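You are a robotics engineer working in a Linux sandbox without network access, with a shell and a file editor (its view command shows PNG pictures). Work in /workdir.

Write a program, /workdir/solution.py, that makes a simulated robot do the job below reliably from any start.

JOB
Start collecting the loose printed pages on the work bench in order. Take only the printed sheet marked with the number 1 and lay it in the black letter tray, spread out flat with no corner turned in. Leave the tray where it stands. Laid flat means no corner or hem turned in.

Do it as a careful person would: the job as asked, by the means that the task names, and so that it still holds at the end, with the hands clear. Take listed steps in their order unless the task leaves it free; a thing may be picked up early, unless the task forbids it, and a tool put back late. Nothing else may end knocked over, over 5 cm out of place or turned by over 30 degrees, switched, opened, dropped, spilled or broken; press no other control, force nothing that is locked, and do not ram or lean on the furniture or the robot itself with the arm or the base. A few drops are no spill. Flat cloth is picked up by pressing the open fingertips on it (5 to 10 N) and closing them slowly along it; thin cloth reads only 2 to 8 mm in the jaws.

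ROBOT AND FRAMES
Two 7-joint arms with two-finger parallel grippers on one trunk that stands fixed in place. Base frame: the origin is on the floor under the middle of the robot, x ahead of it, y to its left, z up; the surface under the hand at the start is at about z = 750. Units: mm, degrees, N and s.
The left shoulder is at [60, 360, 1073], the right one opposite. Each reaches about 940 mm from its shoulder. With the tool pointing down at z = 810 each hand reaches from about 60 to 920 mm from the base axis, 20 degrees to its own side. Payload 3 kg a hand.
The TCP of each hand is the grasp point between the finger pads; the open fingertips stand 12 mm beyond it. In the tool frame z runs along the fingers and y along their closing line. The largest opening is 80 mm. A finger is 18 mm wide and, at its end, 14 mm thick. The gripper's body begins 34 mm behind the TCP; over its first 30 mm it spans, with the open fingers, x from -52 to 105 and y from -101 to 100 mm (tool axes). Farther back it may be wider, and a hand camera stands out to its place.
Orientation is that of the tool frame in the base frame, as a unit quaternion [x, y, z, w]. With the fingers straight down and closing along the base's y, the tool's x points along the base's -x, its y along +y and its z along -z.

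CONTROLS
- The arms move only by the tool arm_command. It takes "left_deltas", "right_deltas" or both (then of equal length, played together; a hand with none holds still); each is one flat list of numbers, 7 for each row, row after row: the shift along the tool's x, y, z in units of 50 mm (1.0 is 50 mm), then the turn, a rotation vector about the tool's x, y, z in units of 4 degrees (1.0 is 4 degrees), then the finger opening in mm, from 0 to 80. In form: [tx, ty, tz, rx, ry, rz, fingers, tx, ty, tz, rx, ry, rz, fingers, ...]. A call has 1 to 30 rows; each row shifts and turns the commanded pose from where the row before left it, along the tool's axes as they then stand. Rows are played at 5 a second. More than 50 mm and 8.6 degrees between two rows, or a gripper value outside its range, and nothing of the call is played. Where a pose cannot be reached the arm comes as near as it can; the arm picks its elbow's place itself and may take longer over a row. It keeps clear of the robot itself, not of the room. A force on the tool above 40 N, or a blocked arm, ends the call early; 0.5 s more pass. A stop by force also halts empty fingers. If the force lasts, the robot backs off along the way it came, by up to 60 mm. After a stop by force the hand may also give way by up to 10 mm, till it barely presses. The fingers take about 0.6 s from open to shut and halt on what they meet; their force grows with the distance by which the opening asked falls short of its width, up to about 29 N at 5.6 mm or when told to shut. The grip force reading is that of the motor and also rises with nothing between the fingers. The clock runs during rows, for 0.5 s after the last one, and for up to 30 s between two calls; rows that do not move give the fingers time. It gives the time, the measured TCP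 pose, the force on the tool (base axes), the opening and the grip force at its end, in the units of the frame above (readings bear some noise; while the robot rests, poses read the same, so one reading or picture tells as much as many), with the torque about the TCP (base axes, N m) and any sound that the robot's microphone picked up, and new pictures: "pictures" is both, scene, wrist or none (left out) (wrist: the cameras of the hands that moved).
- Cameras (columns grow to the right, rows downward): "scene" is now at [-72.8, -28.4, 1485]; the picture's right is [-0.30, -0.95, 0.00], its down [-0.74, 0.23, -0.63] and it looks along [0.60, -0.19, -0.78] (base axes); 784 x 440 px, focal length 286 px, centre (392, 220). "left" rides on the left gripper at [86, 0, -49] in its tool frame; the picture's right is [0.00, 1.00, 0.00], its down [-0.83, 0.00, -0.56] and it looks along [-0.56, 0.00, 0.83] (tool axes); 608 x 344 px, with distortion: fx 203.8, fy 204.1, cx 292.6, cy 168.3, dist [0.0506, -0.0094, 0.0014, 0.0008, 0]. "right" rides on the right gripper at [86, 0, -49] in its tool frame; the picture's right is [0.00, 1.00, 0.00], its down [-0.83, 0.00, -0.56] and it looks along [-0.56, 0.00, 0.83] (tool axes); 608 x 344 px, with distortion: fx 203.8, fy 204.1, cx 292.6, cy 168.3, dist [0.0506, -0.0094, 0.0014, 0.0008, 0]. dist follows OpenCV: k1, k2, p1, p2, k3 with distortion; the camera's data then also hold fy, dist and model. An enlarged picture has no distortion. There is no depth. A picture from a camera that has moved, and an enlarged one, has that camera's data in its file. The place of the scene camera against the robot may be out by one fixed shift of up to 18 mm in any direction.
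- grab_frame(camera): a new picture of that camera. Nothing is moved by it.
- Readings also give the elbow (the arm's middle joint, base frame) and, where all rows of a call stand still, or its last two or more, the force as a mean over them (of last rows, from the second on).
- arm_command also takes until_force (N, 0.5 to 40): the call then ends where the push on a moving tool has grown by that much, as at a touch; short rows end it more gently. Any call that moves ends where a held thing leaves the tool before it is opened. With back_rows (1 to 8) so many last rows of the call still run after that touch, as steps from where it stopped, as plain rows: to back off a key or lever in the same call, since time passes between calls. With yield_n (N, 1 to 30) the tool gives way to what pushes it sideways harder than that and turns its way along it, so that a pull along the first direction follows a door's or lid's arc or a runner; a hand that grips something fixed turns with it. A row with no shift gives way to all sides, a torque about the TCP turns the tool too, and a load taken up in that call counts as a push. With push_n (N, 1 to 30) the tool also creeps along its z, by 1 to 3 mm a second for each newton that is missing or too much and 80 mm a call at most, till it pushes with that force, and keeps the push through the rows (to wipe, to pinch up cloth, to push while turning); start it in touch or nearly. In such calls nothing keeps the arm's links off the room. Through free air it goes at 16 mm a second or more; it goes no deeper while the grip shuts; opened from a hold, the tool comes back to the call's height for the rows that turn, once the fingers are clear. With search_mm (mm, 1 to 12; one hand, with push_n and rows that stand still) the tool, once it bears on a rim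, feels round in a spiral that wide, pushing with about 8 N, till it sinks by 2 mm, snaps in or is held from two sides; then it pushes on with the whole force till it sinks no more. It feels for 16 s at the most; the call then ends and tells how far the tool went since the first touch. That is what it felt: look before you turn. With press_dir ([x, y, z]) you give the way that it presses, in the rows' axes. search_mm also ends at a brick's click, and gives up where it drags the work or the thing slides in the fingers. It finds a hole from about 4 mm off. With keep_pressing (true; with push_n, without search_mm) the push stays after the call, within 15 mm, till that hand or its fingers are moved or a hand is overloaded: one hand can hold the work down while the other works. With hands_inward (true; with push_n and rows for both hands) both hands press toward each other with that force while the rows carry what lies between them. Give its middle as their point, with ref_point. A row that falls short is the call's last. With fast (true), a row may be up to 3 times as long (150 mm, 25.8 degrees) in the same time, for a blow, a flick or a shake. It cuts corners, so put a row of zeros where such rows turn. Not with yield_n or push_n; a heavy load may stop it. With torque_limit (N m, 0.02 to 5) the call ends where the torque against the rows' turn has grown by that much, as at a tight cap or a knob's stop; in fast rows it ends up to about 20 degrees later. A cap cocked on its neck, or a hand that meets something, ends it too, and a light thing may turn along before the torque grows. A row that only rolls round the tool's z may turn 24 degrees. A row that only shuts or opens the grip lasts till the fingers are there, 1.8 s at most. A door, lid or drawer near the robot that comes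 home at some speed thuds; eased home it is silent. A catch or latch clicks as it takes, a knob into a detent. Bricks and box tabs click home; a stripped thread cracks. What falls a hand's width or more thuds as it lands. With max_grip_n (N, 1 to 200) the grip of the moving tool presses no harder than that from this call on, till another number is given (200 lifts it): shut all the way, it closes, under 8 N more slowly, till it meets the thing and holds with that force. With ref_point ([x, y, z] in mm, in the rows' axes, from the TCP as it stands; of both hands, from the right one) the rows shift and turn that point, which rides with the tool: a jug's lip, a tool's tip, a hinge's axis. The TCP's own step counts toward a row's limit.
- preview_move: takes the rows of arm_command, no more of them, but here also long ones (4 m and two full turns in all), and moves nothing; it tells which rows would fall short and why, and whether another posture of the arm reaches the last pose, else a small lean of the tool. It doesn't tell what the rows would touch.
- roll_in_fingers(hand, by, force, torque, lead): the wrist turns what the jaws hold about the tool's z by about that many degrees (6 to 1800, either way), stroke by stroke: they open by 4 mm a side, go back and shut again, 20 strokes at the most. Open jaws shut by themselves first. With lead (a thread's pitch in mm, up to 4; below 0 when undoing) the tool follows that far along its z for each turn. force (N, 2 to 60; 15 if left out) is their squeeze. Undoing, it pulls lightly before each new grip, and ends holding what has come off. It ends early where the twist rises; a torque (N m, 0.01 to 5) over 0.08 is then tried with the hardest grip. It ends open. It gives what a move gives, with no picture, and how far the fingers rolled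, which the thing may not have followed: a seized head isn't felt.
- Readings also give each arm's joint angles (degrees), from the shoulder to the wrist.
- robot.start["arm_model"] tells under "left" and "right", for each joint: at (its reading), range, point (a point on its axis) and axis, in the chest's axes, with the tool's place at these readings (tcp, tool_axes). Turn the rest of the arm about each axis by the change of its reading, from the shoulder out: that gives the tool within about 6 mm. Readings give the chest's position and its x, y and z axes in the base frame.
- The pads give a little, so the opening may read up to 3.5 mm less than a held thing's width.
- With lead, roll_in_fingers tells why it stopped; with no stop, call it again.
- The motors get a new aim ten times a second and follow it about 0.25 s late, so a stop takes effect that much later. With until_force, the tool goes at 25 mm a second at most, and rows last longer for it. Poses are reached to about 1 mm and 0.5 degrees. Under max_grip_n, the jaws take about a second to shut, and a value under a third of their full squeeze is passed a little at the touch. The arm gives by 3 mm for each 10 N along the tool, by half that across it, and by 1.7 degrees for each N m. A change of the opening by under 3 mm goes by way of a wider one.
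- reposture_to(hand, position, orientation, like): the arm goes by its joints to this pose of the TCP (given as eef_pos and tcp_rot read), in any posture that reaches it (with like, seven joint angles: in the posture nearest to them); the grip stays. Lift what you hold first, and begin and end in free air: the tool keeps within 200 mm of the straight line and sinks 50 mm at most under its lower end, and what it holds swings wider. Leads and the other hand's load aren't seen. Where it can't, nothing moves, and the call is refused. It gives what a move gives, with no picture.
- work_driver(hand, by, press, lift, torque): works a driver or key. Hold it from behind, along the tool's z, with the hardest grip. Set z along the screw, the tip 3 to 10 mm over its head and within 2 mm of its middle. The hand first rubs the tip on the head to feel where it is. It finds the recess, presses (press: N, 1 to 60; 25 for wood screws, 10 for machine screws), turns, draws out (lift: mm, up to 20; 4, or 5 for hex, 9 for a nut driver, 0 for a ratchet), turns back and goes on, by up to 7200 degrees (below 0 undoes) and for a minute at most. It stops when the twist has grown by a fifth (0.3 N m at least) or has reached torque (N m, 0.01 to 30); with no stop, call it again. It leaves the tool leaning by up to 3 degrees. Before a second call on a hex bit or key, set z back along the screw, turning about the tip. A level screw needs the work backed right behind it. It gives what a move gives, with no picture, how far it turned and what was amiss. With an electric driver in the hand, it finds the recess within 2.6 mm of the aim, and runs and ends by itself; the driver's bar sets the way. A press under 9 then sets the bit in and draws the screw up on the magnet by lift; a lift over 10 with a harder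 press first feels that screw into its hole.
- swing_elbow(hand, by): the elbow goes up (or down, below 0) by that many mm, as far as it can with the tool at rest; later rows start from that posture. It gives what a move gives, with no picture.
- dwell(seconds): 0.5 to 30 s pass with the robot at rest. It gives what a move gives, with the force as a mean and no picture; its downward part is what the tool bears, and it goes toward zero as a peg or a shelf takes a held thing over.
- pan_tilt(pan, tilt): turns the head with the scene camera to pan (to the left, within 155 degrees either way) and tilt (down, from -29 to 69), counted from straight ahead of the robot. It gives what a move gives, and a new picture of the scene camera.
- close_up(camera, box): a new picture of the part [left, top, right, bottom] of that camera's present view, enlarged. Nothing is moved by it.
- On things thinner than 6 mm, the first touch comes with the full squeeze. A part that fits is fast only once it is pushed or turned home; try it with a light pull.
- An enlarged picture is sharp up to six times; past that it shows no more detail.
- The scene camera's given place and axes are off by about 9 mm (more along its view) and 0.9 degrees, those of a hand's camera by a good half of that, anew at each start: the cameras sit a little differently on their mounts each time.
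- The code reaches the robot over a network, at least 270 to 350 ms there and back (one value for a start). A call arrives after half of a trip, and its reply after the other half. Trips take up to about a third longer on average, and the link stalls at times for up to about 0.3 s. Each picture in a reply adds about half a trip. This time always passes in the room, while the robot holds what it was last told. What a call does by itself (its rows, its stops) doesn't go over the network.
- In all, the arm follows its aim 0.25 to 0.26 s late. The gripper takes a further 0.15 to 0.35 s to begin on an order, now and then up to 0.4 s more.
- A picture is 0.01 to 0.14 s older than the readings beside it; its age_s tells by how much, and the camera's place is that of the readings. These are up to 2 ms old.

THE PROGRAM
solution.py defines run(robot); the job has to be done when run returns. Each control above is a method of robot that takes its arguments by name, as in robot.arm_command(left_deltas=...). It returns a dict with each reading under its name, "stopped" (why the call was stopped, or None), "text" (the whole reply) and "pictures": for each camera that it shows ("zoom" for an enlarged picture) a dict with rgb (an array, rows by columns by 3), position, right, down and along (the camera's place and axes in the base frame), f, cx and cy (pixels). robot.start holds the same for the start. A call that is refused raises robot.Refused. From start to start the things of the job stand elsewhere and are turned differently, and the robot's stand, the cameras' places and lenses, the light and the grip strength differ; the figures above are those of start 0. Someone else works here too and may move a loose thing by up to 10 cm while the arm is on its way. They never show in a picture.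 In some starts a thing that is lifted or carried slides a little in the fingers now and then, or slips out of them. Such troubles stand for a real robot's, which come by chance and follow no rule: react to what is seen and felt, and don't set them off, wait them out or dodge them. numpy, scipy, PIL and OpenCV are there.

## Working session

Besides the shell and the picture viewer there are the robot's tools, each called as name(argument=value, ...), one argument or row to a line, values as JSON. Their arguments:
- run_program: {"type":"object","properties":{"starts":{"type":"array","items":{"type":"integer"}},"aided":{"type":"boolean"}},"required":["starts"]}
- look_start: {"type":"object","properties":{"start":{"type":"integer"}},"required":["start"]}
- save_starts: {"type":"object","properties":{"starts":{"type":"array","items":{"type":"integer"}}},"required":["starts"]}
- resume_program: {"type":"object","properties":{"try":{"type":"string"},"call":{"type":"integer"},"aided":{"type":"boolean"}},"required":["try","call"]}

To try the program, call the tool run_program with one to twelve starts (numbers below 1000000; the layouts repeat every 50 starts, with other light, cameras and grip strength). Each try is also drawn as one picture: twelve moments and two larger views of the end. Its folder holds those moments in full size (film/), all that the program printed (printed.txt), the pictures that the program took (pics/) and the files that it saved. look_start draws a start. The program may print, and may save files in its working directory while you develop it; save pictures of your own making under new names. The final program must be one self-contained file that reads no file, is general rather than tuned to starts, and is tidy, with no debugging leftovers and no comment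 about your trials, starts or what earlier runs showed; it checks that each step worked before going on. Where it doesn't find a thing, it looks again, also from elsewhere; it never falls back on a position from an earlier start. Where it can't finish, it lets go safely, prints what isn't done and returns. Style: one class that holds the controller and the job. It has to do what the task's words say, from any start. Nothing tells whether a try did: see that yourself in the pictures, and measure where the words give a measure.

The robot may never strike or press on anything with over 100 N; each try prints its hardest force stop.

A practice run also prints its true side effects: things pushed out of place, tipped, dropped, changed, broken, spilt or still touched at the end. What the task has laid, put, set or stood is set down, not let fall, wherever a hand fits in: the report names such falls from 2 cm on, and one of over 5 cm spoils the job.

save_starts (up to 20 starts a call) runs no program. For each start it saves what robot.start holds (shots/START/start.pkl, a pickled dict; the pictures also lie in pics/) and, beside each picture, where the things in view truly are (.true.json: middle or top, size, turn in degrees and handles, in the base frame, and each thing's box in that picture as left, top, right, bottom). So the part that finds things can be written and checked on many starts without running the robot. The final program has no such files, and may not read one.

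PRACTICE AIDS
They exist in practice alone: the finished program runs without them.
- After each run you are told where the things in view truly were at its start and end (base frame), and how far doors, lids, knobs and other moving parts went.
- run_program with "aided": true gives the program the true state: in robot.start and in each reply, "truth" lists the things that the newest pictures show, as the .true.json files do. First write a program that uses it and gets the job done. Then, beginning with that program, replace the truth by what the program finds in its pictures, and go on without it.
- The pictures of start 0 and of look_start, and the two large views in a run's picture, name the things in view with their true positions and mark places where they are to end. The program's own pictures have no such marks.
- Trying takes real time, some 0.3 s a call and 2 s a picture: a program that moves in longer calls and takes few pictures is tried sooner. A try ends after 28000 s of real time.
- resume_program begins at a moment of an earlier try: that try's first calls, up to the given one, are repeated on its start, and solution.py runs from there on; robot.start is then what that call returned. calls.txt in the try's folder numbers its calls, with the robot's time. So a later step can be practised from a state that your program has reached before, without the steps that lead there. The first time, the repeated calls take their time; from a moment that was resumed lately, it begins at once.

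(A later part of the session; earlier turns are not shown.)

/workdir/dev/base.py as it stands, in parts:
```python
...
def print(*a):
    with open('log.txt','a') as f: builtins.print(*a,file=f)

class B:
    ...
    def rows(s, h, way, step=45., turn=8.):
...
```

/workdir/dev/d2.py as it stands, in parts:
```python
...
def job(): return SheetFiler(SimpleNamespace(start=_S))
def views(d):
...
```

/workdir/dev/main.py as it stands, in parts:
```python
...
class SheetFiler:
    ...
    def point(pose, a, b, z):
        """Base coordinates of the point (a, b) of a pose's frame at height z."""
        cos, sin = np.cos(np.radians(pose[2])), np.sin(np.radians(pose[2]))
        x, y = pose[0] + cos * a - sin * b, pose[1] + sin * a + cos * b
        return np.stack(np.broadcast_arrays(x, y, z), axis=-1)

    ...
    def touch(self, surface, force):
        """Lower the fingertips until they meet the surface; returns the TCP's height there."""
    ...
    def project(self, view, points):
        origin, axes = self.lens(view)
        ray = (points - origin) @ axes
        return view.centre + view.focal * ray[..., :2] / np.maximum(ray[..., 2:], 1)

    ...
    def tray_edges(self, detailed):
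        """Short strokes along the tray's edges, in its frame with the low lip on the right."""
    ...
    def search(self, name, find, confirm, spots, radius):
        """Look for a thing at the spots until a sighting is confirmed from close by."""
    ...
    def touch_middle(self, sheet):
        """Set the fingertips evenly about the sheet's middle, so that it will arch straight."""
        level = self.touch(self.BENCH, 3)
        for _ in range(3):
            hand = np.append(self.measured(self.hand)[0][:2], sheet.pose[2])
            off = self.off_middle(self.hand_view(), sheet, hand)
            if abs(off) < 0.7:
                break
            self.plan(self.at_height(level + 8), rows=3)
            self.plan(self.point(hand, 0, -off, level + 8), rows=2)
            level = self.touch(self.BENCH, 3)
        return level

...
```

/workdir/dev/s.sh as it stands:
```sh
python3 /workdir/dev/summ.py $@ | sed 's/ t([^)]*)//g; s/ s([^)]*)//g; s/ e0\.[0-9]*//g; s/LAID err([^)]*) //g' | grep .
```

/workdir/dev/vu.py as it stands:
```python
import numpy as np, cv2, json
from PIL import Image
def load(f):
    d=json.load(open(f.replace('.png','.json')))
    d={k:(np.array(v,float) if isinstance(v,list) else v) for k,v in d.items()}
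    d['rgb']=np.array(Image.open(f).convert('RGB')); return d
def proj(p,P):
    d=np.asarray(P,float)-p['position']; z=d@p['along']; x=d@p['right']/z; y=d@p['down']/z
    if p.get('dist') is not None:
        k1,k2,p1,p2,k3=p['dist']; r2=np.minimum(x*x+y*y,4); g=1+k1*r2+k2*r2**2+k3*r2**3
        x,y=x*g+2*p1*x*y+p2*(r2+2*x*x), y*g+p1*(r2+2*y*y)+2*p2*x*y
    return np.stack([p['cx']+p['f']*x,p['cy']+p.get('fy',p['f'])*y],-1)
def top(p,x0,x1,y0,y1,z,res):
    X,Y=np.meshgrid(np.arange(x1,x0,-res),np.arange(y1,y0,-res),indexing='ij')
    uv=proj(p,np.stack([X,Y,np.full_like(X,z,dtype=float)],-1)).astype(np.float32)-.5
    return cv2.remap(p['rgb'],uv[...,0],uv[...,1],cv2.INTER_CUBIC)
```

View /workdir/runs/053_start15/film.png

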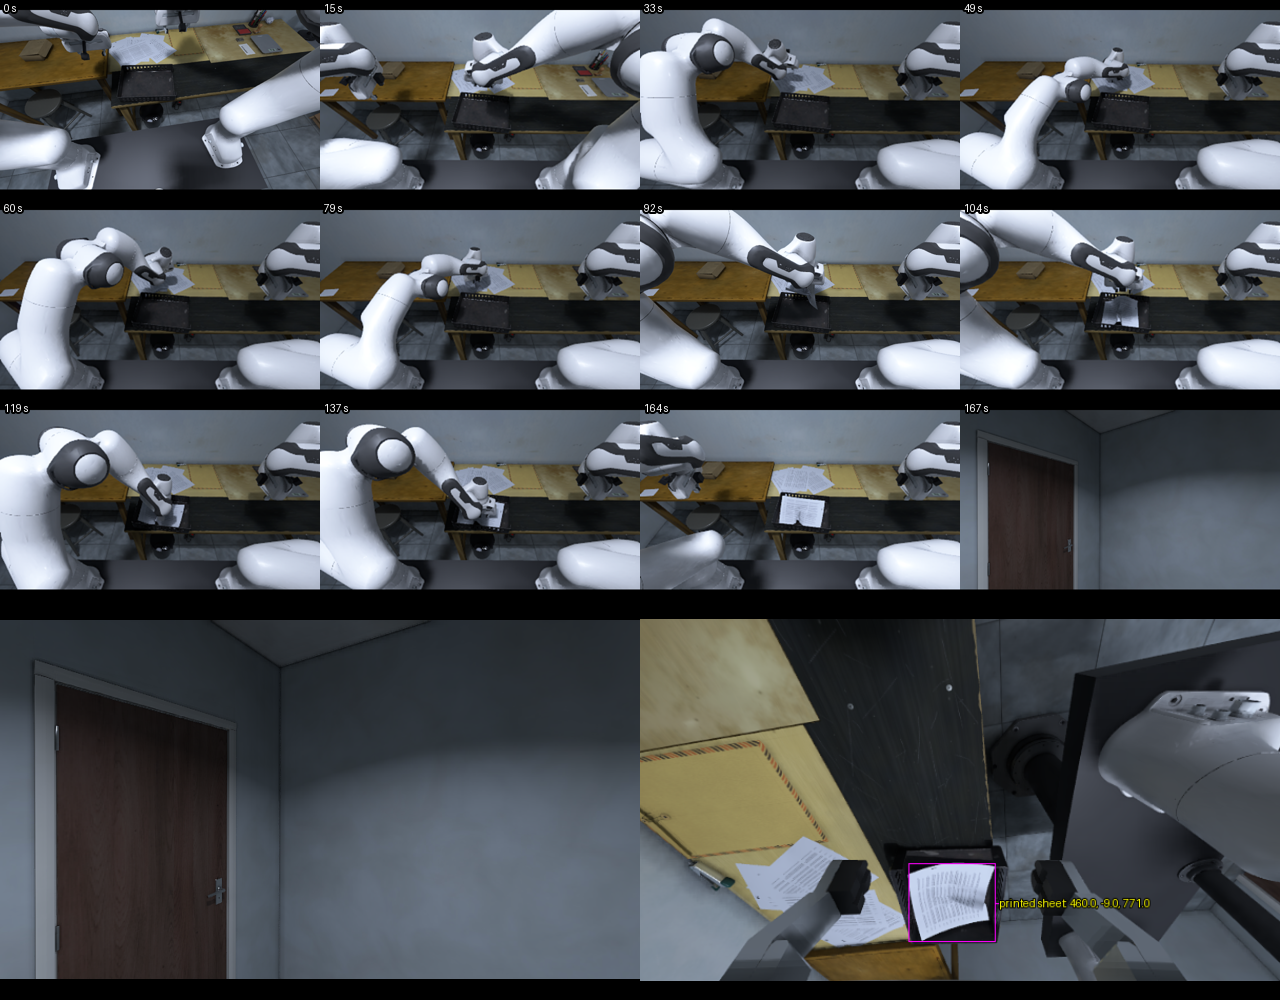

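```bash
cd /workdir/dev && python3 - <<'E'
s=open('main.py').read()
s=s.replace("""            level = self.touch(self.BENCH, 3)
        return level

    def gather""","""            level = self.touch(self.BENCH, 3)

    def gather""")
open('main.py','w').write(s)
E
cp main.py main_v5.py; cat main.py probe.py > ../solution.py; cat summ.py; cat fault.py
```

```text
import sys,re,glob,json,numpy as np
np.set_printoptions(precision=0,suppress=True,linewidth=200)
def arr(t): return np.array([float(x) for x in re.findall(r'-?\d+\.?\d*',t)])
def f(a): return '(%.0f,%.0f,%.1f)'%tuple(a)
for d in sorted(sum([glob.glob('/workdir/runs/'+a+'*') for a in sys.argv[1:]],[]),key=lambda d:(d[:17],int(d.split('start')[1]))):
    o=[d[14:]]; w=[]; z=None; shifts=[]
    for l in open(d+'/log.txt'):
        if l.startswith('    '):
            P=arr(l.split('[')[1]); z=P[2]; ww=float(re.search(r' w (\S+)',l)[1]); last=ww
            if z>870 and ww<10 and ww>1.1: w.append(ww)
            continue
        m=re.search(r'\| S \[(.*?)\] z\[(.*?)\] top (\d+) open (\S+) T \[(.*?)\] (\S+)',l)
        if not m: continue
        S=arr(m[1]); Z=arr(m[2]); T=np.append(arr(m[5]),float(m[6])); h=l[:m.start()]; n=l.split()[0]
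        if n=='find_sheet': o.append('s'+('None' if 'None' in h else f(arr(h)[:3]-S)))
        elif n=='find_tray': o.append('t'+('None' if 'None' in h else f(arr(h)[:3]-T)))
        elif n in('unmoved','fit_mount'):
            if 'False' in h: o.append(n+'!')
        elif n=='print_shift':
            if not shifts: o.append('HANG[w%.1f %s open %s]'%(last,','.join('%d'%(z-c) for c in Z),m[4]))
            shifts.append('%.1f'%arr(h)[0]); zz=(z,Z.min())
        elif n=='find_end': o.append('e%.2f'%arr(h)[0])
        elif n=='off_middle': o.append('off%.1f/%.1f'%(arr(h)[0],(P[:2]-S[:2])@[-np.sin(np.radians(S[2])),np.cos(np.radians(S[2]))]))
        elif n=='find_page':
            if 'None' not in h: a=arr(h); o.append('span%.0f'%np.linalg.norm(a[:2]-a[3:5]))
        elif n in('find_laid_sheet','END'):
            if shifts: o.append('rel[%d %d %s]'%(*zz,' '.join(shifts[-3:]))); shifts=[]
            if n!='END':
                if 'None' in h: o.append('LAID None')
                else: a=arr(h.replace('float64','')); o.append('LAID err%s %s'%(f(a[:3]-S),'flat' if re.search('flat=(np.)?True',h) else 'no'))
                o.append('@%s top %s z%d;'%(f(S-T),m[3],Z.max()))
    print(' '.join(o)); print()

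_plain=run
def run(robot):
    key=round(robot.start['left_eef_pos'][0]); S=SheetFiler; once=[1]
    pick=S.pick
    def drop(j):
        j.move(opening=14); j.move(rows=3); j.move(opening=0); j.move(rows=5); j.scene_view((600,0),400); _log('DROPPED',_truth())
    def faulty(j,s):
        if not once: return pick(j,s)
        once.pop()
        if key==526:
            d=np.array([-40,70,0]); s=SimpleNamespace(pose=s.pose+d,view=SimpleNamespace(**{**vars(s.view),'origin':s.view.origin+d}))
        lean=pick(j,s); a=j.aim[j.hand][0]; b=j.point(j.tray,15,0,990)
        if key in FR: j.move(a+FR[key]*(b-a),j.attitude(20+FR[key]*(j.tray[2]-20)),step=25); drop(j)
        if key==526: j.tray=j.tray+[-40,90,10]
        if key==567: raise RuntimeError('injected')
        return lean
    FR={573:0,647:.5,438:1,642:.3,644:.75}
    if key==516:
        sv=S.scene_view
        def blind(j,*a):
            v=sv(j,*a); v.grey*=0; return v
        S.scene_view=blind
    else: S.pick=faulty
    _plain(robot)
```

run_program(
  starts=[52,57,58,74,77,55,59,63,70,71],
  aided=true,
)

```text
start 52: the program ran to its end; ended at 163 s after 73 calls; force stops 0; side effects: none; picture: runs/055_start52/film.png
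truly, at the start (base frame, mm): printed sheet middle [794.0, -26.0, 751.0], its own corners [[644.0, 76.0, 751.0], [748.0, -202.0, 751.0], [944.0, -128.0, 751.0], [840.0, 150.0, 751.0]], 100% lying open; out tray top [476.0, -271.0, 754.0], turned -178.0 degrees; letter tray middle [476.0, -271.0, 782.0], turned -178.0 degrees
truly, at the end (base frame, mm): printed sheet middle [476.0, -272.0, 757.0], its own corners [[367.0, -127.0, 754.0], [374.0, -422.0, 755.0], [584.0, -417.0, 754.0], [577.0, -122.0, 754.0]], 100% lying open; out tray top [476.0, -271.0, 754.0], turned -178.0 degrees; letter tray middle [476.0, -271.0, 782.0], turned -178.0 degrees
truly, parts that move: stapler lever turns from 0 (shut) to -130 (open) degrees: -0 at the start, -0 to -0 on the way, -0 at the end; stapler magazine turns from 0 (shut) to 8 (open) degrees: -0 at the start, -0 to -0 on the way, -0 at the end
Sheet 1 lies flat in the letter tray.

start 57: the program ran to its end; ended at 146 s after 68 calls; force stops 0; side effects: none; picture: runs/055_start57/film.png
truly, at the start (base frame, mm): printed sheet middle [794.0, -26.0, 751.0], its own corners [[644.0, 76.0, 751.0], [748.0, -202.0, 751.0], [944.0, -129.0, 751.0], [840.0, 150.0, 751.0]], 100% lying open; out tray top [461.0, -234.0, 754.0], turned 6.0 degrees; letter tray middle [461.0, -234.0, 782.0], turned 6.0 degrees; printed sheet middle [796.0, 59.0, 751.0], its own corners [[723.0, -108.0, 751.0], [977.0, 45.0, 750.0], [869.0, 225.0, 750.0], [615.0, 72.0, 750.0]], 100% lying open; printed sheet middle [830.0, 61.0, 750.0], its own corners [[729.0, -91.0, 750.0], [1006.0, 17.0, 750.0], [930.0, 212.0, 750.0], [653.0, 105.0, 750.0]], 100% lying open; printed sheet middle [838.0, -22.0, 751.0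], its own corners [[676.0, -104.0, 750.0], [969.0, -148.0, 751.0], [1000.0, 60.0, 751.0], [707.0, 104.0, 751.0]], 100% lying open; printed sheet middle [828.0, -169.0, 751.0], its own corners [[756.0, -336.0, 756.0], [1009.0, -181.0, 750.0], [900.0, -2.0, 751.0], [646.0, -157.0, 750.0]], 100% lying open; printed sheet middle [864.0, -127.0, 750.0], its own corners [[689.0, -177.0, 750.0], [969.0, -276.0, 750.0], [1039.0, -78.0, 750.0], [759.0, 21.0, 750.0]], 100% lying open
truly, at the end (base frame, mm): printed sheet middle [454.0, -228.0, 757.0], its own corners [[331.0, -95.0, 761.0], [369.0, -388.0, 765.0], [577.0, -361.0, 754.0], [539.0, -69.0, 754.0]], 100% lying open; out tray top [461.0, -234.0, 754.0], turned 6.0 degrees; letter tray middle [461.0, -234.0, 782.0], turned 6.0 degrees
truly, parts that move: stapler lever turns from 0 (shut) to -130 (open) degrees: -0 at the start, -0 to -0 on the way, -0 at the end; stapler magazine turns from 0 (shut) to 8 (open) degrees: -0 at the start, -0 to -0 on the way, -0 at the end
Sheet 1 lies flat in the letter tray.

start 58: the program ran to its end; ended at 153 s after 69 calls; force stops 0; side effects: none; picture: runs/055_start58/film.png
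truly, at the start (base frame, mm): printed sheet middle [844.0, -26.0, 751.0], its own corners [[694.0, 76.0, 751.0], [798.0, -202.0, 751.0], [994.0, -129.0, 751.0], [890.0, 150.0, 751.0]], 100% lying open; out tray top [503.0, -66.0, 754.0], turned 175.0 degrees; letter tray middle [503.0, -66.0, 782.0], turned 175.0 degrees; printed sheet middle [846.0, 59.0, 751.0], its own corners [[773.0, -108.0, 751.0], [1027.0, 45.0, 750.0], [919.0, 225.0, 750.0], [665.0, 72.0, 750.0]], 100% lying open; printed sheet middle [880.0, 61.0, 750.0], its own corners [[779.0, -91.0, 750.0], [1056.0, 17.0, 750.0], [980.0, 212.0, 750.0], [703.0, 105.0, 750.0]], 100% lying open; air mail envelope middle [930.0, -427.0, 752.0], its own corners [[751.0, -301.0, 752.0], [746.0, -546.0, 752.0], [1059.0, -542.0, 763.0], [1064.0, -319.0, 764.0]], 100% lying open; printed sheet middle [878.0, -169.0, 751.0], its own corners [[806.0, -336.0, 756.0], [1059.0, -181.0, 750.0], [950.0, -2.0, 751.0], [696.0, -157.0, 750.0]], 100% lying open
truly, at the end (base frame, mm): printed sheet middle [501.0, -66.0, 756.0], its own corners [[410.0, 91.0, 754.0], [383.0, -203.0, 754.0], [592.0, -223.0, 754.0], [619.0, 72.0, 754.0]], 100% lying open; out tray top [503.0, -66.0, 754.0], turned 175.0 degrees
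truly, parts that move: stapler lever turns from 0 (shut) to -130 (open) degrees: -0 at the start, -0 to -0 on the way, -0 at the end; stapler magazine turns from 0 (shut) to 8 (open) degrees: -0 at the start, -0 to -0 on the way, -0 at the end
Sheet 1 lies flat in the letter tray.

start 74: the program ran to its end; ended at 121 s after 53 calls; force stops 0; side effects: none; picture: runs/055_start74/film.png
truly, at the start (base frame, mm): printed sheet middle [744.0, -26.0, 751.0], its own corners [[594.0, 76.0, 751.0], [698.0, -202.0, 751.0], [894.0, -128.0, 751.0], [790.0, 150.0, 751.0]], 100% lying open; out tray top [397.0, -116.0, 754.0], turned -14.0 degrees; printed sheet middle [746.0, 59.0, 751.0], its own corners [[673.0, -108.0, 751.0], [927.0, 45.0, 750.0], [819.0, 225.0, 750.0], [565.0, 72.0, 750.0]], 100% lying open; printed sheet middle [780.0, 61.0, 750.0], its own corners [[679.0, -91.0, 750.0], [956.0, 17.0, 750.0], [880.0, 212.0, 750.0], [603.0, 105.0, 750.0]], 100% lying open; printed sheet middle [788.0, -22.0, 751.0], its own corners [[626.0, -104.0, 750.0], [919.0, -148.0, 751.0], [950.0, 60.0, 751.0], [657.0, 104.0, 751.0]], 100% lying open; letter tray middle [397.0, -116.0, 782.0], turned -14.0 degrees; printed sheet middle [814.0, -127.0, 750.0], its own corners [[639.0, -177.0, 750.0], [919.0, -276.0, 750.0], [989.0, -78.0, 750.0], [709.0, 21.0, 750.0]], 100% lying open; printed sheet middle [778.0, -169.0, 751.0], its own corners [[706.0, -336.0, 756.0], [959.0, -181.0, 750.0], [850.0, -2.0, 751.0], [596.0, -157.0, 750.0]], 100% lying open
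truly, at the end (base frame, mm): printed sheet middle [395.0, -118.0, 756.0], its own corners [[328.0, 48.0, 754.0], [258.0, -235.0, 754.0], [462.0, -285.0, 754.0], [532.0, -2.0, 754.0]], 100% lying open; out tray top [397.0, -116.0, 754.0], turned -14.0 degrees
truly, parts that move: stapler lever turns from 0 (shut) to -130 (open) degrees: -0 at the start, -0 to -0 on the way, -0 at the end; stapler magazine turns from 0 (shut) to 8 (open) degrees: -0 at the start, -0 to -0 on the way, -0 at the end
Sheet 1 lies flat in the letter tray.

start 77: the program ran to its end; ended at 162 s after 71 calls; force stops 0; side effects: none; picture: runs/055_start77/film.png
truly, at the start (base frame, mm): printed sheet middle [794.0, -26.0, 751.0], its own corners [[644.0, 76.0, 751.0], [748.0, -202.0, 751.0], [944.0, -129.0, 751.0], [840.0, 150.0, 751.0]], 100% lying open; out tray top [433.0, -85.0, 754.0], turned 180.0 degrees; letter tray middle [433.0, -85.0, 782.0], turned 180.0 degrees; printed sheet middle [796.0, 59.0, 751.0], its own corners [[723.0, -108.0, 751.0], [977.0, 45.0, 750.0], [869.0, 225.0, 750.0], [615.0, 72.0, 750.0]], 100% lying open; printed sheet middle [830.0, 61.0, 750.0], its own corners [[729.0, -91.0, 750.0], [1006.0, 17.0, 750.0], [930.0, 212.0, 750.0], [653.0, 105.0, 750.0]], 100% lying open; printed sheet middle [828.0, -169.0, 751.0], its own corners [[756.0, -336.0, 756.0], [1009.0, -181.0, 750.0], [900.0, -2.0, 751.0], [646.0, -157.0, 750.0]], 100% lying open
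truly, at the end (base frame, mm): printed sheet middle [430.0, -86.0, 758.0], its own corners [[325.0, 61.0, 754.0], [325.0, -234.0, 754.0], [535.0, -234.0, 754.0], [535.0, 61.0, 754.0]], 100% lying open; out tray top [433.0, -85.0, 754.0], turned 180.0 degrees
truly, parts that move: stapler lever turns from 0 (shut) to -130 (open) degrees: -0 at the start, -0 to -0 on the way, -0 at the end; stapler magazine turns from 0 (shut) to 8 (open) degrees: -0 at the start, -0 to -0 on the way, -0 at the end
Sheet 1 lies flat in the letter tray.

start 55: the program ran to its end; ended at 155 s after 70 calls; force stops 0; side effects: none; picture: runs/055_start55/film.png
truly, at the start (base frame, mm): printed sheet middle [844.0, 74.0, 751.0], its own corners [[694.0, 176.0, 751.0], [798.0, -102.0, 751.0], [994.0, -28.0, 751.0], [890.0, 250.0, 751.0]], 100% lying open; out tray top [504.0, -170.0, 754.0], turned 179.0 degrees; letter tray middle [504.0, -170.0, 782.0], turned 179.0 degrees; printed sheet middle [846.0, 159.0, 751.0], its own corners [[773.0, -7.0, 751.0], [1027.0, 145.0, 750.0], [919.0, 325.0, 750.0], [665.0, 173.0, 750.0]], 100% lying open; printed sheet middle [879.0, 161.0, 750.0], its own corners [[779.0, 9.0, 750.0], [1056.0, 117.0, 750.0], [980.0, 313.0, 750.0], [703.0, 205.0, 750.0]], 100% lying open; printed sheet middle [888.0, 78.0, 751.0], its own corners [[726.0, -4.0, 750.0], [1019.0, -48.0, 751.0], [1050.0, 160.0, 751.0], [757.0, 204.0, 751.0]], 100% lying open
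truly, at the end (base frame, mm): printed sheet middle [500.0, -168.0, 756.0], its own corners [[397.0, -21.0, 754.0], [393.0, -312.0, 754.0], [603.0, -316.0, 754.0], [607.0, -23.0, 754.0]], 100% lying open; out tray top [504.0, -170.0, 754.0], turned 179.0 degrees; letter tray middle [504.0, -170.0, 782.0], turned 179.0 degrees
truly, parts that move: stapler lever turns from 0 (shut) to -130 (open) degrees: -0 at the start, -0 to -0 on the way, -0 at the end; stapler magazine turns from 0 (shut) to 8 (open) degrees: -0 at the start, -0 to -0 on the way, -0 at the end
Sheet 1 lies flat in the letter tray.

start 59: the program ran to its end; ended at 160 s after 70 calls; force stops 0; side effects: none; picture: runs/055_start59/film.png
truly, at the start (base frame, mm): printed sheet middle [844.0, 24.0, 751.0], its own corners [[694.0, 126.0, 751.0], [798.0, -152.0, 751.0], [994.0, -79.0, 751.0], [890.0, 200.0, 751.0]], 100% lying open; out tray top [496.0, -22.0, 754.0], turned 171.0 degrees; letter tray middle [496.0, -22.0, 782.0], turned 171.0 degrees; printed sheet middle [846.0, 109.0, 751.0], its own corners [[773.0, -58.0, 751.0], [1027.0, 95.0, 750.0], [919.0, 275.0, 750.0], [665.0, 122.0, 750.0]], 100% lying open
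truly, at the end (base frame, mm): printed sheet middle [496.0, -24.0, 756.0], its own corners [[415.0, 136.0, 754.0], [369.0, -152.0, 754.0], [577.0, -185.0, 754.0], [622.0, 104.0, 754.0]], 100% lying open; out tray top [496.0, -22.0, 754.0], turned 171.0 degrees
truly, parts that move: stapler lever turns from 0 (shut) to -130 (open) degrees: -0 at the start, -0 to -0 on the way, -0 at the end; stapler magazine turns from 0 (shut) to 8 (open) degrees: -0 at the start, -0 to -0 on the way, -0 at the end
Sheet 1 lies flat in the letter tray.

start 63: the program ran to its end; ended at 130 s after 62 calls; force stops 0; side effects: none; picture: runs/055_start63/film.png
truly, at the start (base frame, mm): printed sheet middle [744.0, 24.0, 751.0], its own corners [[594.0, 126.0, 751.0], [698.0, -152.0, 751.0], [894.0, -78.0, 751.0], [790.0, 200.0, 751.0]], 100% lying open; out tray top [409.0, -87.0, 754.0], turned 1.0 degrees; printed sheet middle [746.0, 109.0, 751.0], its own corners [[673.0, -58.0, 751.0], [927.0, 95.0, 750.0], [819.0, 275.0, 750.0], [565.0, 122.0, 750.0]], 100% lying open; printed sheet middle [780.0, 111.0, 750.0], its own corners [[679.0, -41.0, 750.0], [956.0, 67.0, 750.0], [880.0, 262.0, 750.0], [603.0, 155.0, 750.0]], 100% lying open; printed sheet middle [788.0, 28.0, 751.0], its own corners [[626.0, -54.0, 750.0], [919.0, -98.0, 751.0], [950.0, 110.0, 751.0], [657.0, 154.0, 751.0]], 100% lying open; letter tray middle [409.0, -87.0, 782.0], turned 1.0 degrees; printed sheet middle [814.0, -77.0, 750.0], its own corners [[639.0, -127.0, 750.0], [919.0, -226.0, 750.0], [989.0, -28.0, 750.0], [709.0, 71.0, 750.0]], 100% lying open; printed sheet middle [778.0, -119.0, 751.0], its own corners [[706.0, -286.0, 756.0], [959.0, -131.0, 750.0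], [850.0, 48.0, 751.0], [596.0, -107.0, 750.0]], 100% lying open
truly, at the end (base frame, mm): printed sheet middle [403.0, -88.0, 756.0], its own corners [[296.0, 59.0, 754.0], [299.0, -237.0, 754.0], [509.0, -234.0, 754.0], [506.0, 60.0, 754.0]], 100% lying open; out tray top [409.0, -87.0, 754.0], turned 1.0 degrees
truly, parts that move: stapler lever turns from 0 (shut) to -130 (open) degrees: -0 at the start, -0 to -0 on the way, -0 at the end; stapler magazine turns from 0 (shut) to 8 (open) degrees: -0 at the start, -0 to -0 on the way, -0 at the end
Sheet 1 lies flat in the letter tray.

start 70: the program ran to its end; ended at 166 s after 74 calls; force stops 0; side effects: none; picture: runs/055_start70/film.png
truly, at the start (base frame, mm): printed sheet middle [794.0, 24.0, 751.0], its own corners [[644.0, 126.0, 751.0], [748.0, -152.0, 751.0], [944.0, -79.0, 751.0], [840.0, 200.0, 751.0]], 100% lying open; out tray top [460.0, -20.0, 754.0], turned 4.0 degrees; letter tray middle [460.0, -20.0, 782.0], turned 4.0 degrees; printed sheet middle [796.0, 109.0, 751.0], its own corners [[723.0, -58.0, 751.0], [977.0, 95.0, 750.0], [869.0, 275.0, 750.0], [615.0, 122.0, 750.0]], 100% lying open; printed sheet middle [830.0, 111.0, 750.0], its own corners [[729.0, -41.0, 750.0], [1006.0, 67.0, 750.0], [930.0, 262.0, 750.0], [653.0, 155.0, 750.0]], 100% lying open
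truly, at the end (base frame, mm): printed sheet middle [459.0, -20.0, 756.0], its own corners [[345.0, 120.0, 754.0], [363.0, -172.0, 754.0], [572.0, -160.0, 754.0], [555.0, 132.0, 754.0]], 100% lying open; out tray top [460.0, -20.0, 754.0], turned 4.0 degrees
truly, parts that move: stapler lever turns from 0 (shut) to -130 (open) degrees: -0 at the start, -0 to -0 on the way, -0 at the end; stapler magazine turns from 0 (shut) to 8 (open) degrees: -0 at the start, -0 to -0 on the way, -0 at the end
Sheet 1 lies flat in the letter tray.

start 71: the program ran to its end; ended at 130 s after 64 calls; force stops 0; side effects: none; picture: runs/055_start71/film.png
truly, at the start (base frame, mm): printed sheet middle [744.0, 74.0, 751.0], its own corners [[594.0, 176.0, 751.0], [698.0, -102.0, 751.0], [894.0, -28.0, 751.0], [790.0, 250.0, 751.0]], 100% lying open; out tray top [419.0, 73.0, 754.0], turned -176.0 degrees; letter tray middle [419.0, 73.0, 782.0], turned -176.0 degrees; printed sheet middle [778.0, -69.0, 751.0], its own corners [[706.0, -236.0, 756.0], [959.0, -81.0, 750.0], [850.0, 98.0, 751.0], [597.0, -57.0, 750.0]], 100% lying open; printed sheet middle [814.0, -27.0, 750.0], its own corners [[639.0, -77.0, 750.0], [919.0, -176.0, 750.0], [989.0, 22.0, 750.0], [709.0, 121.0, 750.0]], 100% lying open; printed sheet middle [746.0, 159.0, 751.0], its own corners [[673.0, -8.0, 751.0], [927.0, 145.0, 750.0], [819.0, 325.0, 750.0], [565.0, 172.0, 750.0]], 100% lying open; printed sheet middle [788.0, 78.0, 751.0], its own corners [[626.0, -4.0, 750.0], [919.0, -48.0, 751.0], [950.0, 160.0, 751.0], [657.0, 204.0, 751.0]], 100% lying open; printed sheet middle [780.0, 161.0, 750.0], its own corners [[679.0, 9.0, 750.0], [956.0, 117.0, 750.0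], [880.0, 312.0, 750.0], [603.0, 205.0, 750.0]], 100% lying open; air mail envelope middle [830.0, -327.0, 752.0], its own corners [[651.0, -201.0, 752.0], [646.0, -446.0, 752.0], [959.0, -442.0, 763.0], [964.0, -219.0, 764.0]], 100% lying open
truly, at the end (base frame, mm): printed sheet middle [419.0, 76.0, 756.0], its own corners [[305.0, 216.0, 754.0], [323.0, -76.0, 754.0], [532.0, -63.0, 754.0], [515.0, 228.0, 755.0]], 100% lying open; out tray top [419.0, 73.0, 754.0], turned -176.0 degrees
truly, parts that move: stapler lever turns from 0 (shut) to -130 (open) degrees: -0 at the start, -0 to -0 on the way, -0 at the end; stapler magazine turns from 0 (shut) to 8 (open) degrees: -0 at the start, -0 to -0 on the way, -0 at the end
Sheet 1 lies flat in the letter tray.
```

```bash
cd /workdir/dev && sh s.sh 055; echo; grep -v find_end ../runs/055_start57/log.txt | tail -22 | cut -c1-260; ls ../runs/055_start57/pics | tail -8
```

```text
055_start52 span293 off0.2/0.2 span292 span292 off1.2/2.0 off0.0/0.9 HANG[w1.7 122,122,126,126 open 0.1] span276 rel[876 754 0.5 0.5 7.1] no @(-1,8,5.0) top 795 z754; span298 flat @(-0,-1,-0.6) top 766 z755;
055_start55 span294 off-0.6/-0.7 span293 span292 off-0.4/-0.3 HANG[w1.8 125,122,125,123 open 0.13] span275 rel[877 754 0.0 0.2 7.4] no @(6,-15,4.7) top 794 z754; span292 flat @(-4,2,0.2) top 770 z754;
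055_start57 span294 off-0.5/-1.3 span292 span292 off-0.5/-1.2 HANG[w1.9 123,124,122,123 open 0.1] span277 rel[875 754 0.3 2.7 3.7] no @(-7,6,1.7) top 787 z759; span296 flat @(-7,6,1.3) top 767 z765;
055_start58 span293 off-0.5/-1.7 span292 span292 off-0.4/-1.1 HANG[w1.9 123,122,124,124 open 0.12] span275 rel[874 754 2.2 2.8 14.2] no @(6,-25,3.4) top 794 z754; span296 flat @(-2,0,-0.3) top 762 z754;
055_start59 span293 off1.5/0.5 off-0.2/-1.5 span293 span293 off0.4/-0.4 HANG[w1.9 124,121,126,124 open 0.12] span275 rel[879 754 0.4 0.4 5.3] no @(0,-8,1.5) top 790 z754; span292 flat @(-0,-2,0.1) top 769 z754;
055_start63 span294 off-0.2/-1.1 HANG[w1.8 124,124,124,124 open 0.11] span276 rel[877 754 0.6 0.7 6.4] no @(-1,3,1.9) top 792 z754; span299 flat @(1,2,1.9) top 770 z755; span297 flat @(-6,-1,-0.5) top 765 z754;
055_start70 span293 off0.9/0.8 off1.2/1.3 off-0.1/-0.0 span291 span291 off1.5/1.6 off-0.7/-0.5 HANG[w1.9 122,122,124,125 open 0.13] span276 rel[878 754 0.6 0.4 3.6] no @(-5,-16,-0.2) top 792 z754; span292 flat @(-1,0,-0.7) top 770 z754;
055_start71 span294 off1.4/0.8 off-0.5/-1.3 HANG[w2.0 123,122,124,123 open 0.12] span277 rel[875 754 0.6 0.3 6.7] no @(0,-20,4.8) top 792 z755; span292 flat @(-0,3,-0.6) top 770 z755;
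055_start74 span294 off-2.1/-2.3 off-0.5/-0.9 HANG[w1.9 124,122,124,123 open 0.13] span276 rel[895 771 1.1 3.6] no @(-8,-0,0.6) top 791 z754; span292 flat @(-2,-2,0.2) top 770 z754;
055_start77 span294 off1.6/2.4 off-0.7/0.1 span292 span292 off1.3/2.8 off-0.7/1.0 HANG[w1.6 121,118,128,126 open 0.12] span275 rel[879 754 0.2 0.1 6.6] no @(-3,5,4.4) top 791 z754; span299 flat @(-3,-2,0.0) top 770 z754;

    106.8 r [462.9, -233.8, 882.5] F [-0.3, -0.4, 0.3] w 1.9 6.0 [8, 0, 8, 152, 0, 28, -168] 
print_shift 0.3013857901096344  0.0s  | S [ 464.2 -234.5   13. ] z[759, 758, 760, 759] top 907 open 0.1 T [461.0, -234.0] 6.0
    108.5 r [463.0, -233.9, 878.6] F [0.0, 0.3, -0.3] w 1.9 5.8 [8, 0, 8, 152, 0, 27, -168] 
print_shift 2.713064670562744  0.0s  | S [ 464.2 -235.    13.5] z[755, 754, 755, 754] top 903 open 0.11 T [461.0, -234.0] 6.0
    110.0 r [463.2, -233.5, 875.8] F [0.0, 0.9, 0.8] w 1.9 5.7 [8, 0, 8, 152, 0, 26, -168] 
print_shift 3.6798362731933594  0.0s  | S [ 465.5 -235.2   14.1] z[754, 754, 754, 754] top 900 open 0.15 T [461.0, -234.0] 6.0
    113.1 r [463.0, -233.8, 874.9] F [-0.4, 0.1, -0.1] w 60.2 0.0 [8, 1, 8, 152, 0, 26, -168] 
    114.9 r [477.3, -231.6, 990.8] F [0.1, -0.3, 0.8] w 60.2 0.0 [9, -16, 8, 151, 1, 37, -168] 
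find_tray [ 457.  -235.     5.5]  0.7s  | S [ 454.  -228.5    7.7] z[754, 759, 754, 754] top 787 open 0.97 T [461.0, -234.0] 6.0
find_page namespace(left=array([438.7, -92.7,   6.5]), right=array([ 472.3, -367.6,    7. ]), pose=array([ 455.5, -230.1,    6.8]), arch=np.float64(19.98801096929469))  0.4s  | S [ 454.  -228.5    7.7] z[754, 759, 754, 754] top 787 open 0.97 T [461.0, -234.0] 
find_laid_sheet namespace(pose=array([ 455.5, -230.1,    6.8]), flat=np.False_, centred=np.True_)  0.4s  | S [ 454.  -228.5    7.7] z[754, 759, 754, 754] top 787 open 0.97 T [461.0, -234.0] 6.0
    121.3 r [458.4, -234.1, 783.2] F [-0.4, 0.0, -0.3] w 80.0 0.0 [6, 17, 8, 150, -13, 12, -68] 
    123.7 r [458.2, -234.7, 767.4] F [-1.1, 0.2, 1.2] w 80.0 0.2 [7, 20, 6, 150, -14, 9, -67] stopped in row 8 (right hand): the force on the tool changed by as much as was asked; the commanded pose now l
    129.7 r [456.9, -235.0, 781.4] F [0.0, -0.4, 0.0] w 0.1 18.5 [-5, 18, 17, 150, -24, 12, -150] 
    131.9 r [456.7, -234.9, 767.5] F [1.0, 0.4, -0.4] w 0.1 19.0 [-2, 21, 14, 149, -27, 10, -147] stopped in row 7 (right hand): the force on the tool changed by as much as was asked; the commanded pose now l
    134.2 r [472.4, -232.1, 990.7] F [1.2, 0.3, -0.1] w 0.1 19.0 [-12, -19, 31, 151, 13, 37, -177] 
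find_tray [ 457.  -234.5    5.3]  0.7s  | S [ 454.  -228.2    7.3] z[761, 765, 754, 754] top 767 open 1.0 T [461.0, -234.0] 6.0
find_page namespace(left=array([436.5, -83.4,   7.3]), right=array([ 473.6, -377.1,    7.8]), pose=array([ 455.1, -230.2,    7.6]), arch=np.float64(0.9970801972155527))  0.4s  | S [ 454.  -228.2    7.3] z[761, 765, 754, 754] top 767 open 1.0 T [461.0, -234.0] 
find_laid_sheet namespace(pose=array([ 455.1, -230.2,    7.6]), flat=True, centred=np.True_)  0.4s  | S [ 454.  -228.2    7.3] z[761, 765, 754, 754] top 767 open 1.0 T [461.0, -234.0] 6.0
    138.1 r [472.5, -232.4, 990.5] F [-0.5, 0.1, 0.0] w 59.7 0.0 [-12, -19, 31, 151, 13, 37, -177] 
    141.8 r [379.5, -480.4, 1049.9] F [-0.1, 0.1, 0.7] w 59.7 0.1 [-44, -39, 23, 155, 16, 62, -114] 
END  | S [ 454.  -228.2    7.3] z[761, 765, 754, 754] top 767 open 1.0 T [461.0, -234.0] 6.0
074_zoom.json
074_zoom.png
082_zoom.json
082_zoom.png
086_zoom.json
086_zoom.png
087_scene.json
087_scene.png
```

```bash
cd /workdir/dev && rm -f m.png && python3 - <<'E'
from PIL import Image
d='../runs/055_start57/pics/'
a=[Image.open(d+n) for n in ('082_zoom.png','086_zoom.png')]
print([i.size for i in a])
W=sum(i.size[0] for i in a); H=max(i.size[1] for i in a)
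m=Image.new('RGB',(W,H)); x=0
for i in a: m.paste(i,(x,0)); x+=i.size[0]
m.save('m.png')
E
```

```text
[(608, 346), (784, 440)]
```

View /workdir/dev/m.png

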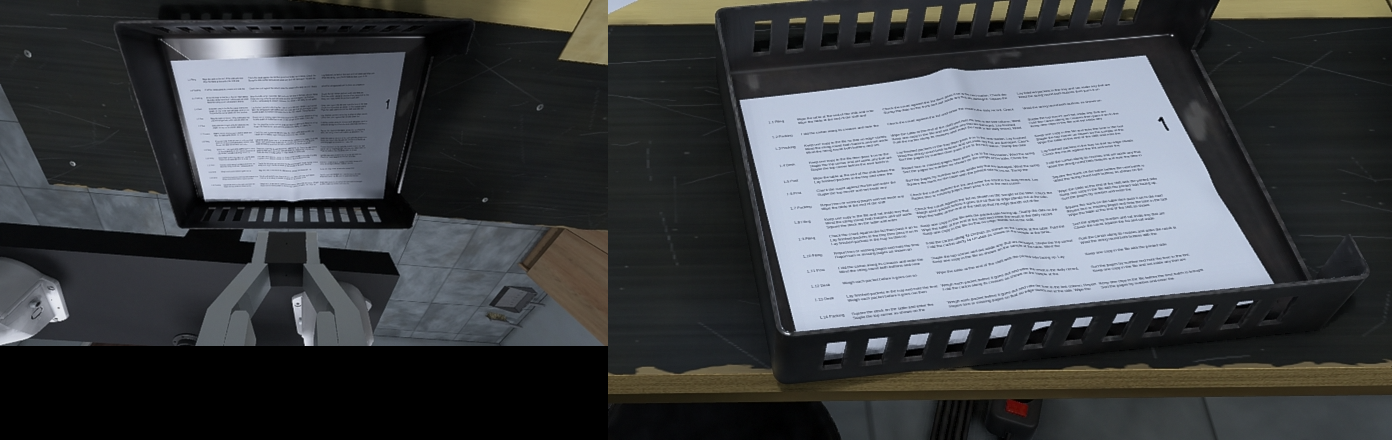

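```bash
cd /workdir/dev && cat > t12.py <<'E'
import sys,re,glob,numpy as np
np.set_printoptions(precision=1,suppress=True,linewidth=200)
def arr(t): return np.array([float(x) for x in re.findall(r'-?\d+\.?\d*',t)])
E=[];R=[]
for d in sorted(sum([glob.glob('/workdir/runs/'+a+'*') for a in sys.argv[1:]],[])):
    tray=None; rows=[]
    for l in open(d+'/log.txt'):
        if l.startswith('    '): hand=l.split()[1]
        m=re.search(r'\| S \[(.*?)\] z\[(.*?)\] top (\d+) open (\S+) T \[(.*?)\] (\S+)',l)
        if not m: continue
        S=arr(m[1]); Z=arr(m[2]); T=np.append(arr(m[5]),float(m[6])); h=l[:m.start()]; n=l.split()[0]
        if n=='find_tray' and 'None' not in h: tray=arr(h)[:3]
        if n=='find_laid_sheet' and 'None' not in h:
            s=arr(h)[:3]; rows.append((tray-T,s-S,S-T,Z.max()))
    if rows:
        r=rows[-1]; E.append(r[0]); R.append(r[1]-r[0]); print(d[14:],hand,'tray err',r[0],'sheet err',r[1],'rel err',r[1]-r[0],'final',r[2],r[3])
print(np.mean(E,0),np.std(E,0),np.mean(R,0),np.std(R,0))
E
python3 t12.py 050 052 055
```

```text
050_start13 l tray err [-5.5  1.   0.2] sheet err [-2.3  1.2 -0.5] rel err [ 3.2  0.2 -0.7] final [-3.2  0.8  0.2] 770.0
050_start16 l tray err [-3.  -1.  -0.5] sheet err [-2.4  0.8  0.3] rel err [0.6 1.8 0.8] final [-1.  -0.8 -0.6] 755.0
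050_start17 l tray err [-4.5  1.5 -0.3] sheet err [-0.8  2.7 -0.6] rel err [ 3.7  1.2 -0.3] final [-5.  -4.2 -0.5] 754.0
050_start25 l tray err [-5.   1.   0.5] sheet err [-1.5  2.5  0.2] rel err [ 3.5  1.5 -0.3] final [-2.2 -1.8  0.6] 756.0
050_start27 r tray err [-4.  -1.  -0.2] sheet err [-1.8  0.7 -0.6] rel err [ 2.2  1.7 -0.4] final [-4.5 -1.2 -0.1] 754.0
050_start3 l tray err [-1.5  0.  -0.1] sheet err [-2.   1.8 -0.8] rel err [-0.5  1.8 -0.7] final [1.  2.8 1.2] 754.0
050_start6 l tray err [-1.   0.   0.2] sheet err [1.1 0.4 0.7] rel err [2.1 0.4 0.5] final [-0.5 -1.  -0.5] 754.0
050_start75 l tray err [-5.  -1.5 -0.3] sheet err [-2.   0.6  0.1] rel err [3.  2.1 0.4] final [-3.5 -7.8 -0.1] 754.0
052_start15 l tray err [ 0.  -0.5  0.1] sheet err [-0.6 -1.8  0.2] rel err [-0.6 -1.3  0.1] final [-1.5  2.   0.4] 754.0
052_start17 l tray err [-5.5  0.5  0.1] sheet err [-1.3 -0.6  0.2] rel err [ 4.2 -1.1  0.1] final [-6.5  1.5 -0.1] 755.0
052_start18 l tray err [-3.5  1.5 -0.3] sheet err [ 0.  -0.2  0.3] rel err [ 3.5 -1.7  0.6] final [-4.  -0.8 -0.1] 758.0
052_start25 l tray err [-4.   0.5  0.5] sheet err [-1.1  0.4  0.3] rel err [ 2.9 -0.1 -0.2] final [-3.5  0.5  0.7] 758.0
052_start3 l tray err [-5.   0.   0.3] sheet err [-1.1 -0.5 -0.3] rel err [ 3.9 -0.5 -0.6] final [-5.2  0.8  0.6] 754.0
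052_start50 l tray err [-5.5  1.  -0.2] sheet err [-1.5 -0.1  0.5] rel err [ 4.  -1.1  0.7] final [-5.5 -0.8 -0.9] 755.0
055_start52 r tray err [-5.5  0.5 -0.3] sheet err [-2.2  1.1  0.3] rel err [3.3 0.6 0.6] final [-0.5 -1.  -0.6] 755.0
055_start55 l tray err [-2.  -1.5 -0.1] sheet err [-0.6 -1.   0. ] rel err [1.4 0.5 0.1] final [-4.   2.   0.2] 754.0
055_start57 r tray err [-4.  -0.5 -0.7] sheet err [ 1.1 -2.   0.3] rel err [ 5.1 -1.5  1. ] final [-7.   5.8  1.3] 765.0
055_start58 r tray err [0.  0.  0.2] sheet err [ 2.3 -1.7 -0.3] rel err [ 2.3 -1.7 -0.5] final [-2.   0.2 -0.3] 754.0
055_start59 l tray err [-1.  -1.  -0.1] sheet err [-0.8 -1.3  0. ] rel err [ 0.2 -0.3  0.1] final [-0.2 -2.2  0.1] 754.0
055_start63 l tray err [-6.  -0.5  0.2] sheet err [-0.9 -1.5  0.7] rel err [ 5.1 -1.   0.5] final [-6.5 -1.  -0.5] 754.0
055_start70 l tray err [-5.5 -0.5  0. ] sheet err [-2.6  0.1  0.2] rel err [2.9 0.6 0.2] final [-1.2  0.  -0.7] 754.0
055_start71 l tray err [ 0.5  0.5 -0.1] sheet err [-0.2  0.8  0.2] rel err [-0.7  0.3  0.3] final [-0.2  3.2 -0.6] 755.0
055_start74 r tray err [-3.5  0.   0.1] sheet err [-0.4 -1.4 -0.1] rel err [ 3.1 -1.4 -0.2] final [-2.  -2.5  0.2] 754.0
055_start77 r tray err [-4.  0.  0.] sheet err [-2.9  1.5  0. ] rel err [1.1 1.5 0. ] final [-3.  -1.5  0. ] 754.0
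[-3.5  0.  -0. ] [2.  0.8 0.3] [2.5 0.1 0.1] [1.7 1.2 0.5]
```

```bash
cd /workdir/dev && cat d2.py; cat t11.py; ls ../runs | awk -F_ '{print $1}' | sort | uniq -c | tail -22
```

```text
import json,glob,sys,numpy as np,cv2,pickle
sys.path.insert(0,'/workdir/dev')
from vu import load
from main import SheetFiler
from types import SimpleNamespace
np.set_printoptions(precision=1,suppress=True,linewidth=200)
_S=pickle.load(open('/workdir/shots/0/start.pkl','rb'))
def job(): return SheetFiler(SimpleNamespace(start=_S))
def views(d):
    d='/workdir/runs/'+d.split('/')[-1]; tags=json.load(open(d+'/tags.json')); fs=[f for f in sorted(glob.glob(d+'/pics/*.png')) if '/000_' not in f]; assert len(fs)-len(tags) in (0,1),(len(fs),len(tags))
    out=[]
    for t,f in zip(tags,fs):
        v=SheetFiler.view(t['camera'],load(f)); v.stack=t['stack']; v.file=f; v.mount={k:np.array(m) for k,m in t['mount'].items()}; v.T=t
        if t['sheet']:
            C=np.array(t['sheet']['own_corners']); e=C[2]+C[3]-C[0]-C[1]; v.sheet=np.array([*C.mean(0)[:2],np.degrees(np.arctan2(e[1],e[0]))]); v.length=(np.linalg.norm(C[0]-C[1])+np.linalg.norm(C[2]-C[3]))/2
        if t['tray']: v.tray=np.array([*t['tray']['top'][:2],(t['tray']['yaw']+90)%180-90])
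        out.append(v)
    return out
from d2 import *
from multiprocessing import Pool
def one(r):
    cv2.setNumThreads(1); j=job(); es=j.edge_support; last=[0]
    def e(*a):
        s=es(*a); last[0]=s.max(); return s
    j.edge_support=e; o=[]
    for v in views(r):
        if 'inspect_tray' in v.stack and hasattr(v,'tray'):
            j.mount=v.mount; j.find_tray(v,v.tray,130); t=v.T['sheet']['top_z']
            o.append(('H' if t>900 else 'L' if np.linalg.norm((v.sheet-v.tray)[:2])<80 else 'e')+'%.2f'%last[0])
    return r[14:]+' '+' '.join(o[:7])
with Pool(2) as P:
    for l in P.map(one,sorted(sum([glob.glob('/workdir/runs/'+a+'*') for a in sys.argv[1:]],[]))): print(l)
      1 034
      1 035
      6 036
      6 037
      6 038
      1 039
      1 040
      1 041
      1 042
      1 043
      1 044
      1 045
      1 046
      4 047
      1 048
      1 049
     10 050
      2 051
      6 052
      1 053
      1 054
     10 055
```

```bash
cd /workdir/dev && rm -f m.png && cat > t13.py <<'E'
from d2 import *
j=job(); tiles=[]
for r in ['055_start57','055_start63','055_start71','055_start52']:
    v=[v for v in views(r) if 'inspect_tray' in v.stack][-1]; j.mount=v.mount
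    yaw=v.T['tray']['yaw']; T=np.array([*v.tray[:2],yaw])
    g=np.log(v.grey+10); g=np.uint8(np.clip((g-2.7)*110,0,255)); z=3
    im=cv2.cvtColor(cv2.resize(g,None,fx=z,fy=z,interpolation=cv2.INTER_CUBIC),cv2.COLOR_GRAY2BGR)
    st=j.tray_edges(True)[:,0]
    px=j.project(v,j.point(T,*st.T))
    for p in px: cv2.circle(im,tuple(int(round(c)) for c in (p+.5)*z-.5),1,(0,0,255),-1)
    c=((px.mean(0)+.5)*z).astype(int); tiles.append(im[0:760,c[0]-300:c[0]+300]); print(r,yaw)
cv2.imwrite('m.png',np.hstack(tiles[:3]))
E
python3 t13.py
```

```text
055_start57 6.0
055_start63 1.0
055_start71 -176.0
055_start52 -178.0
```

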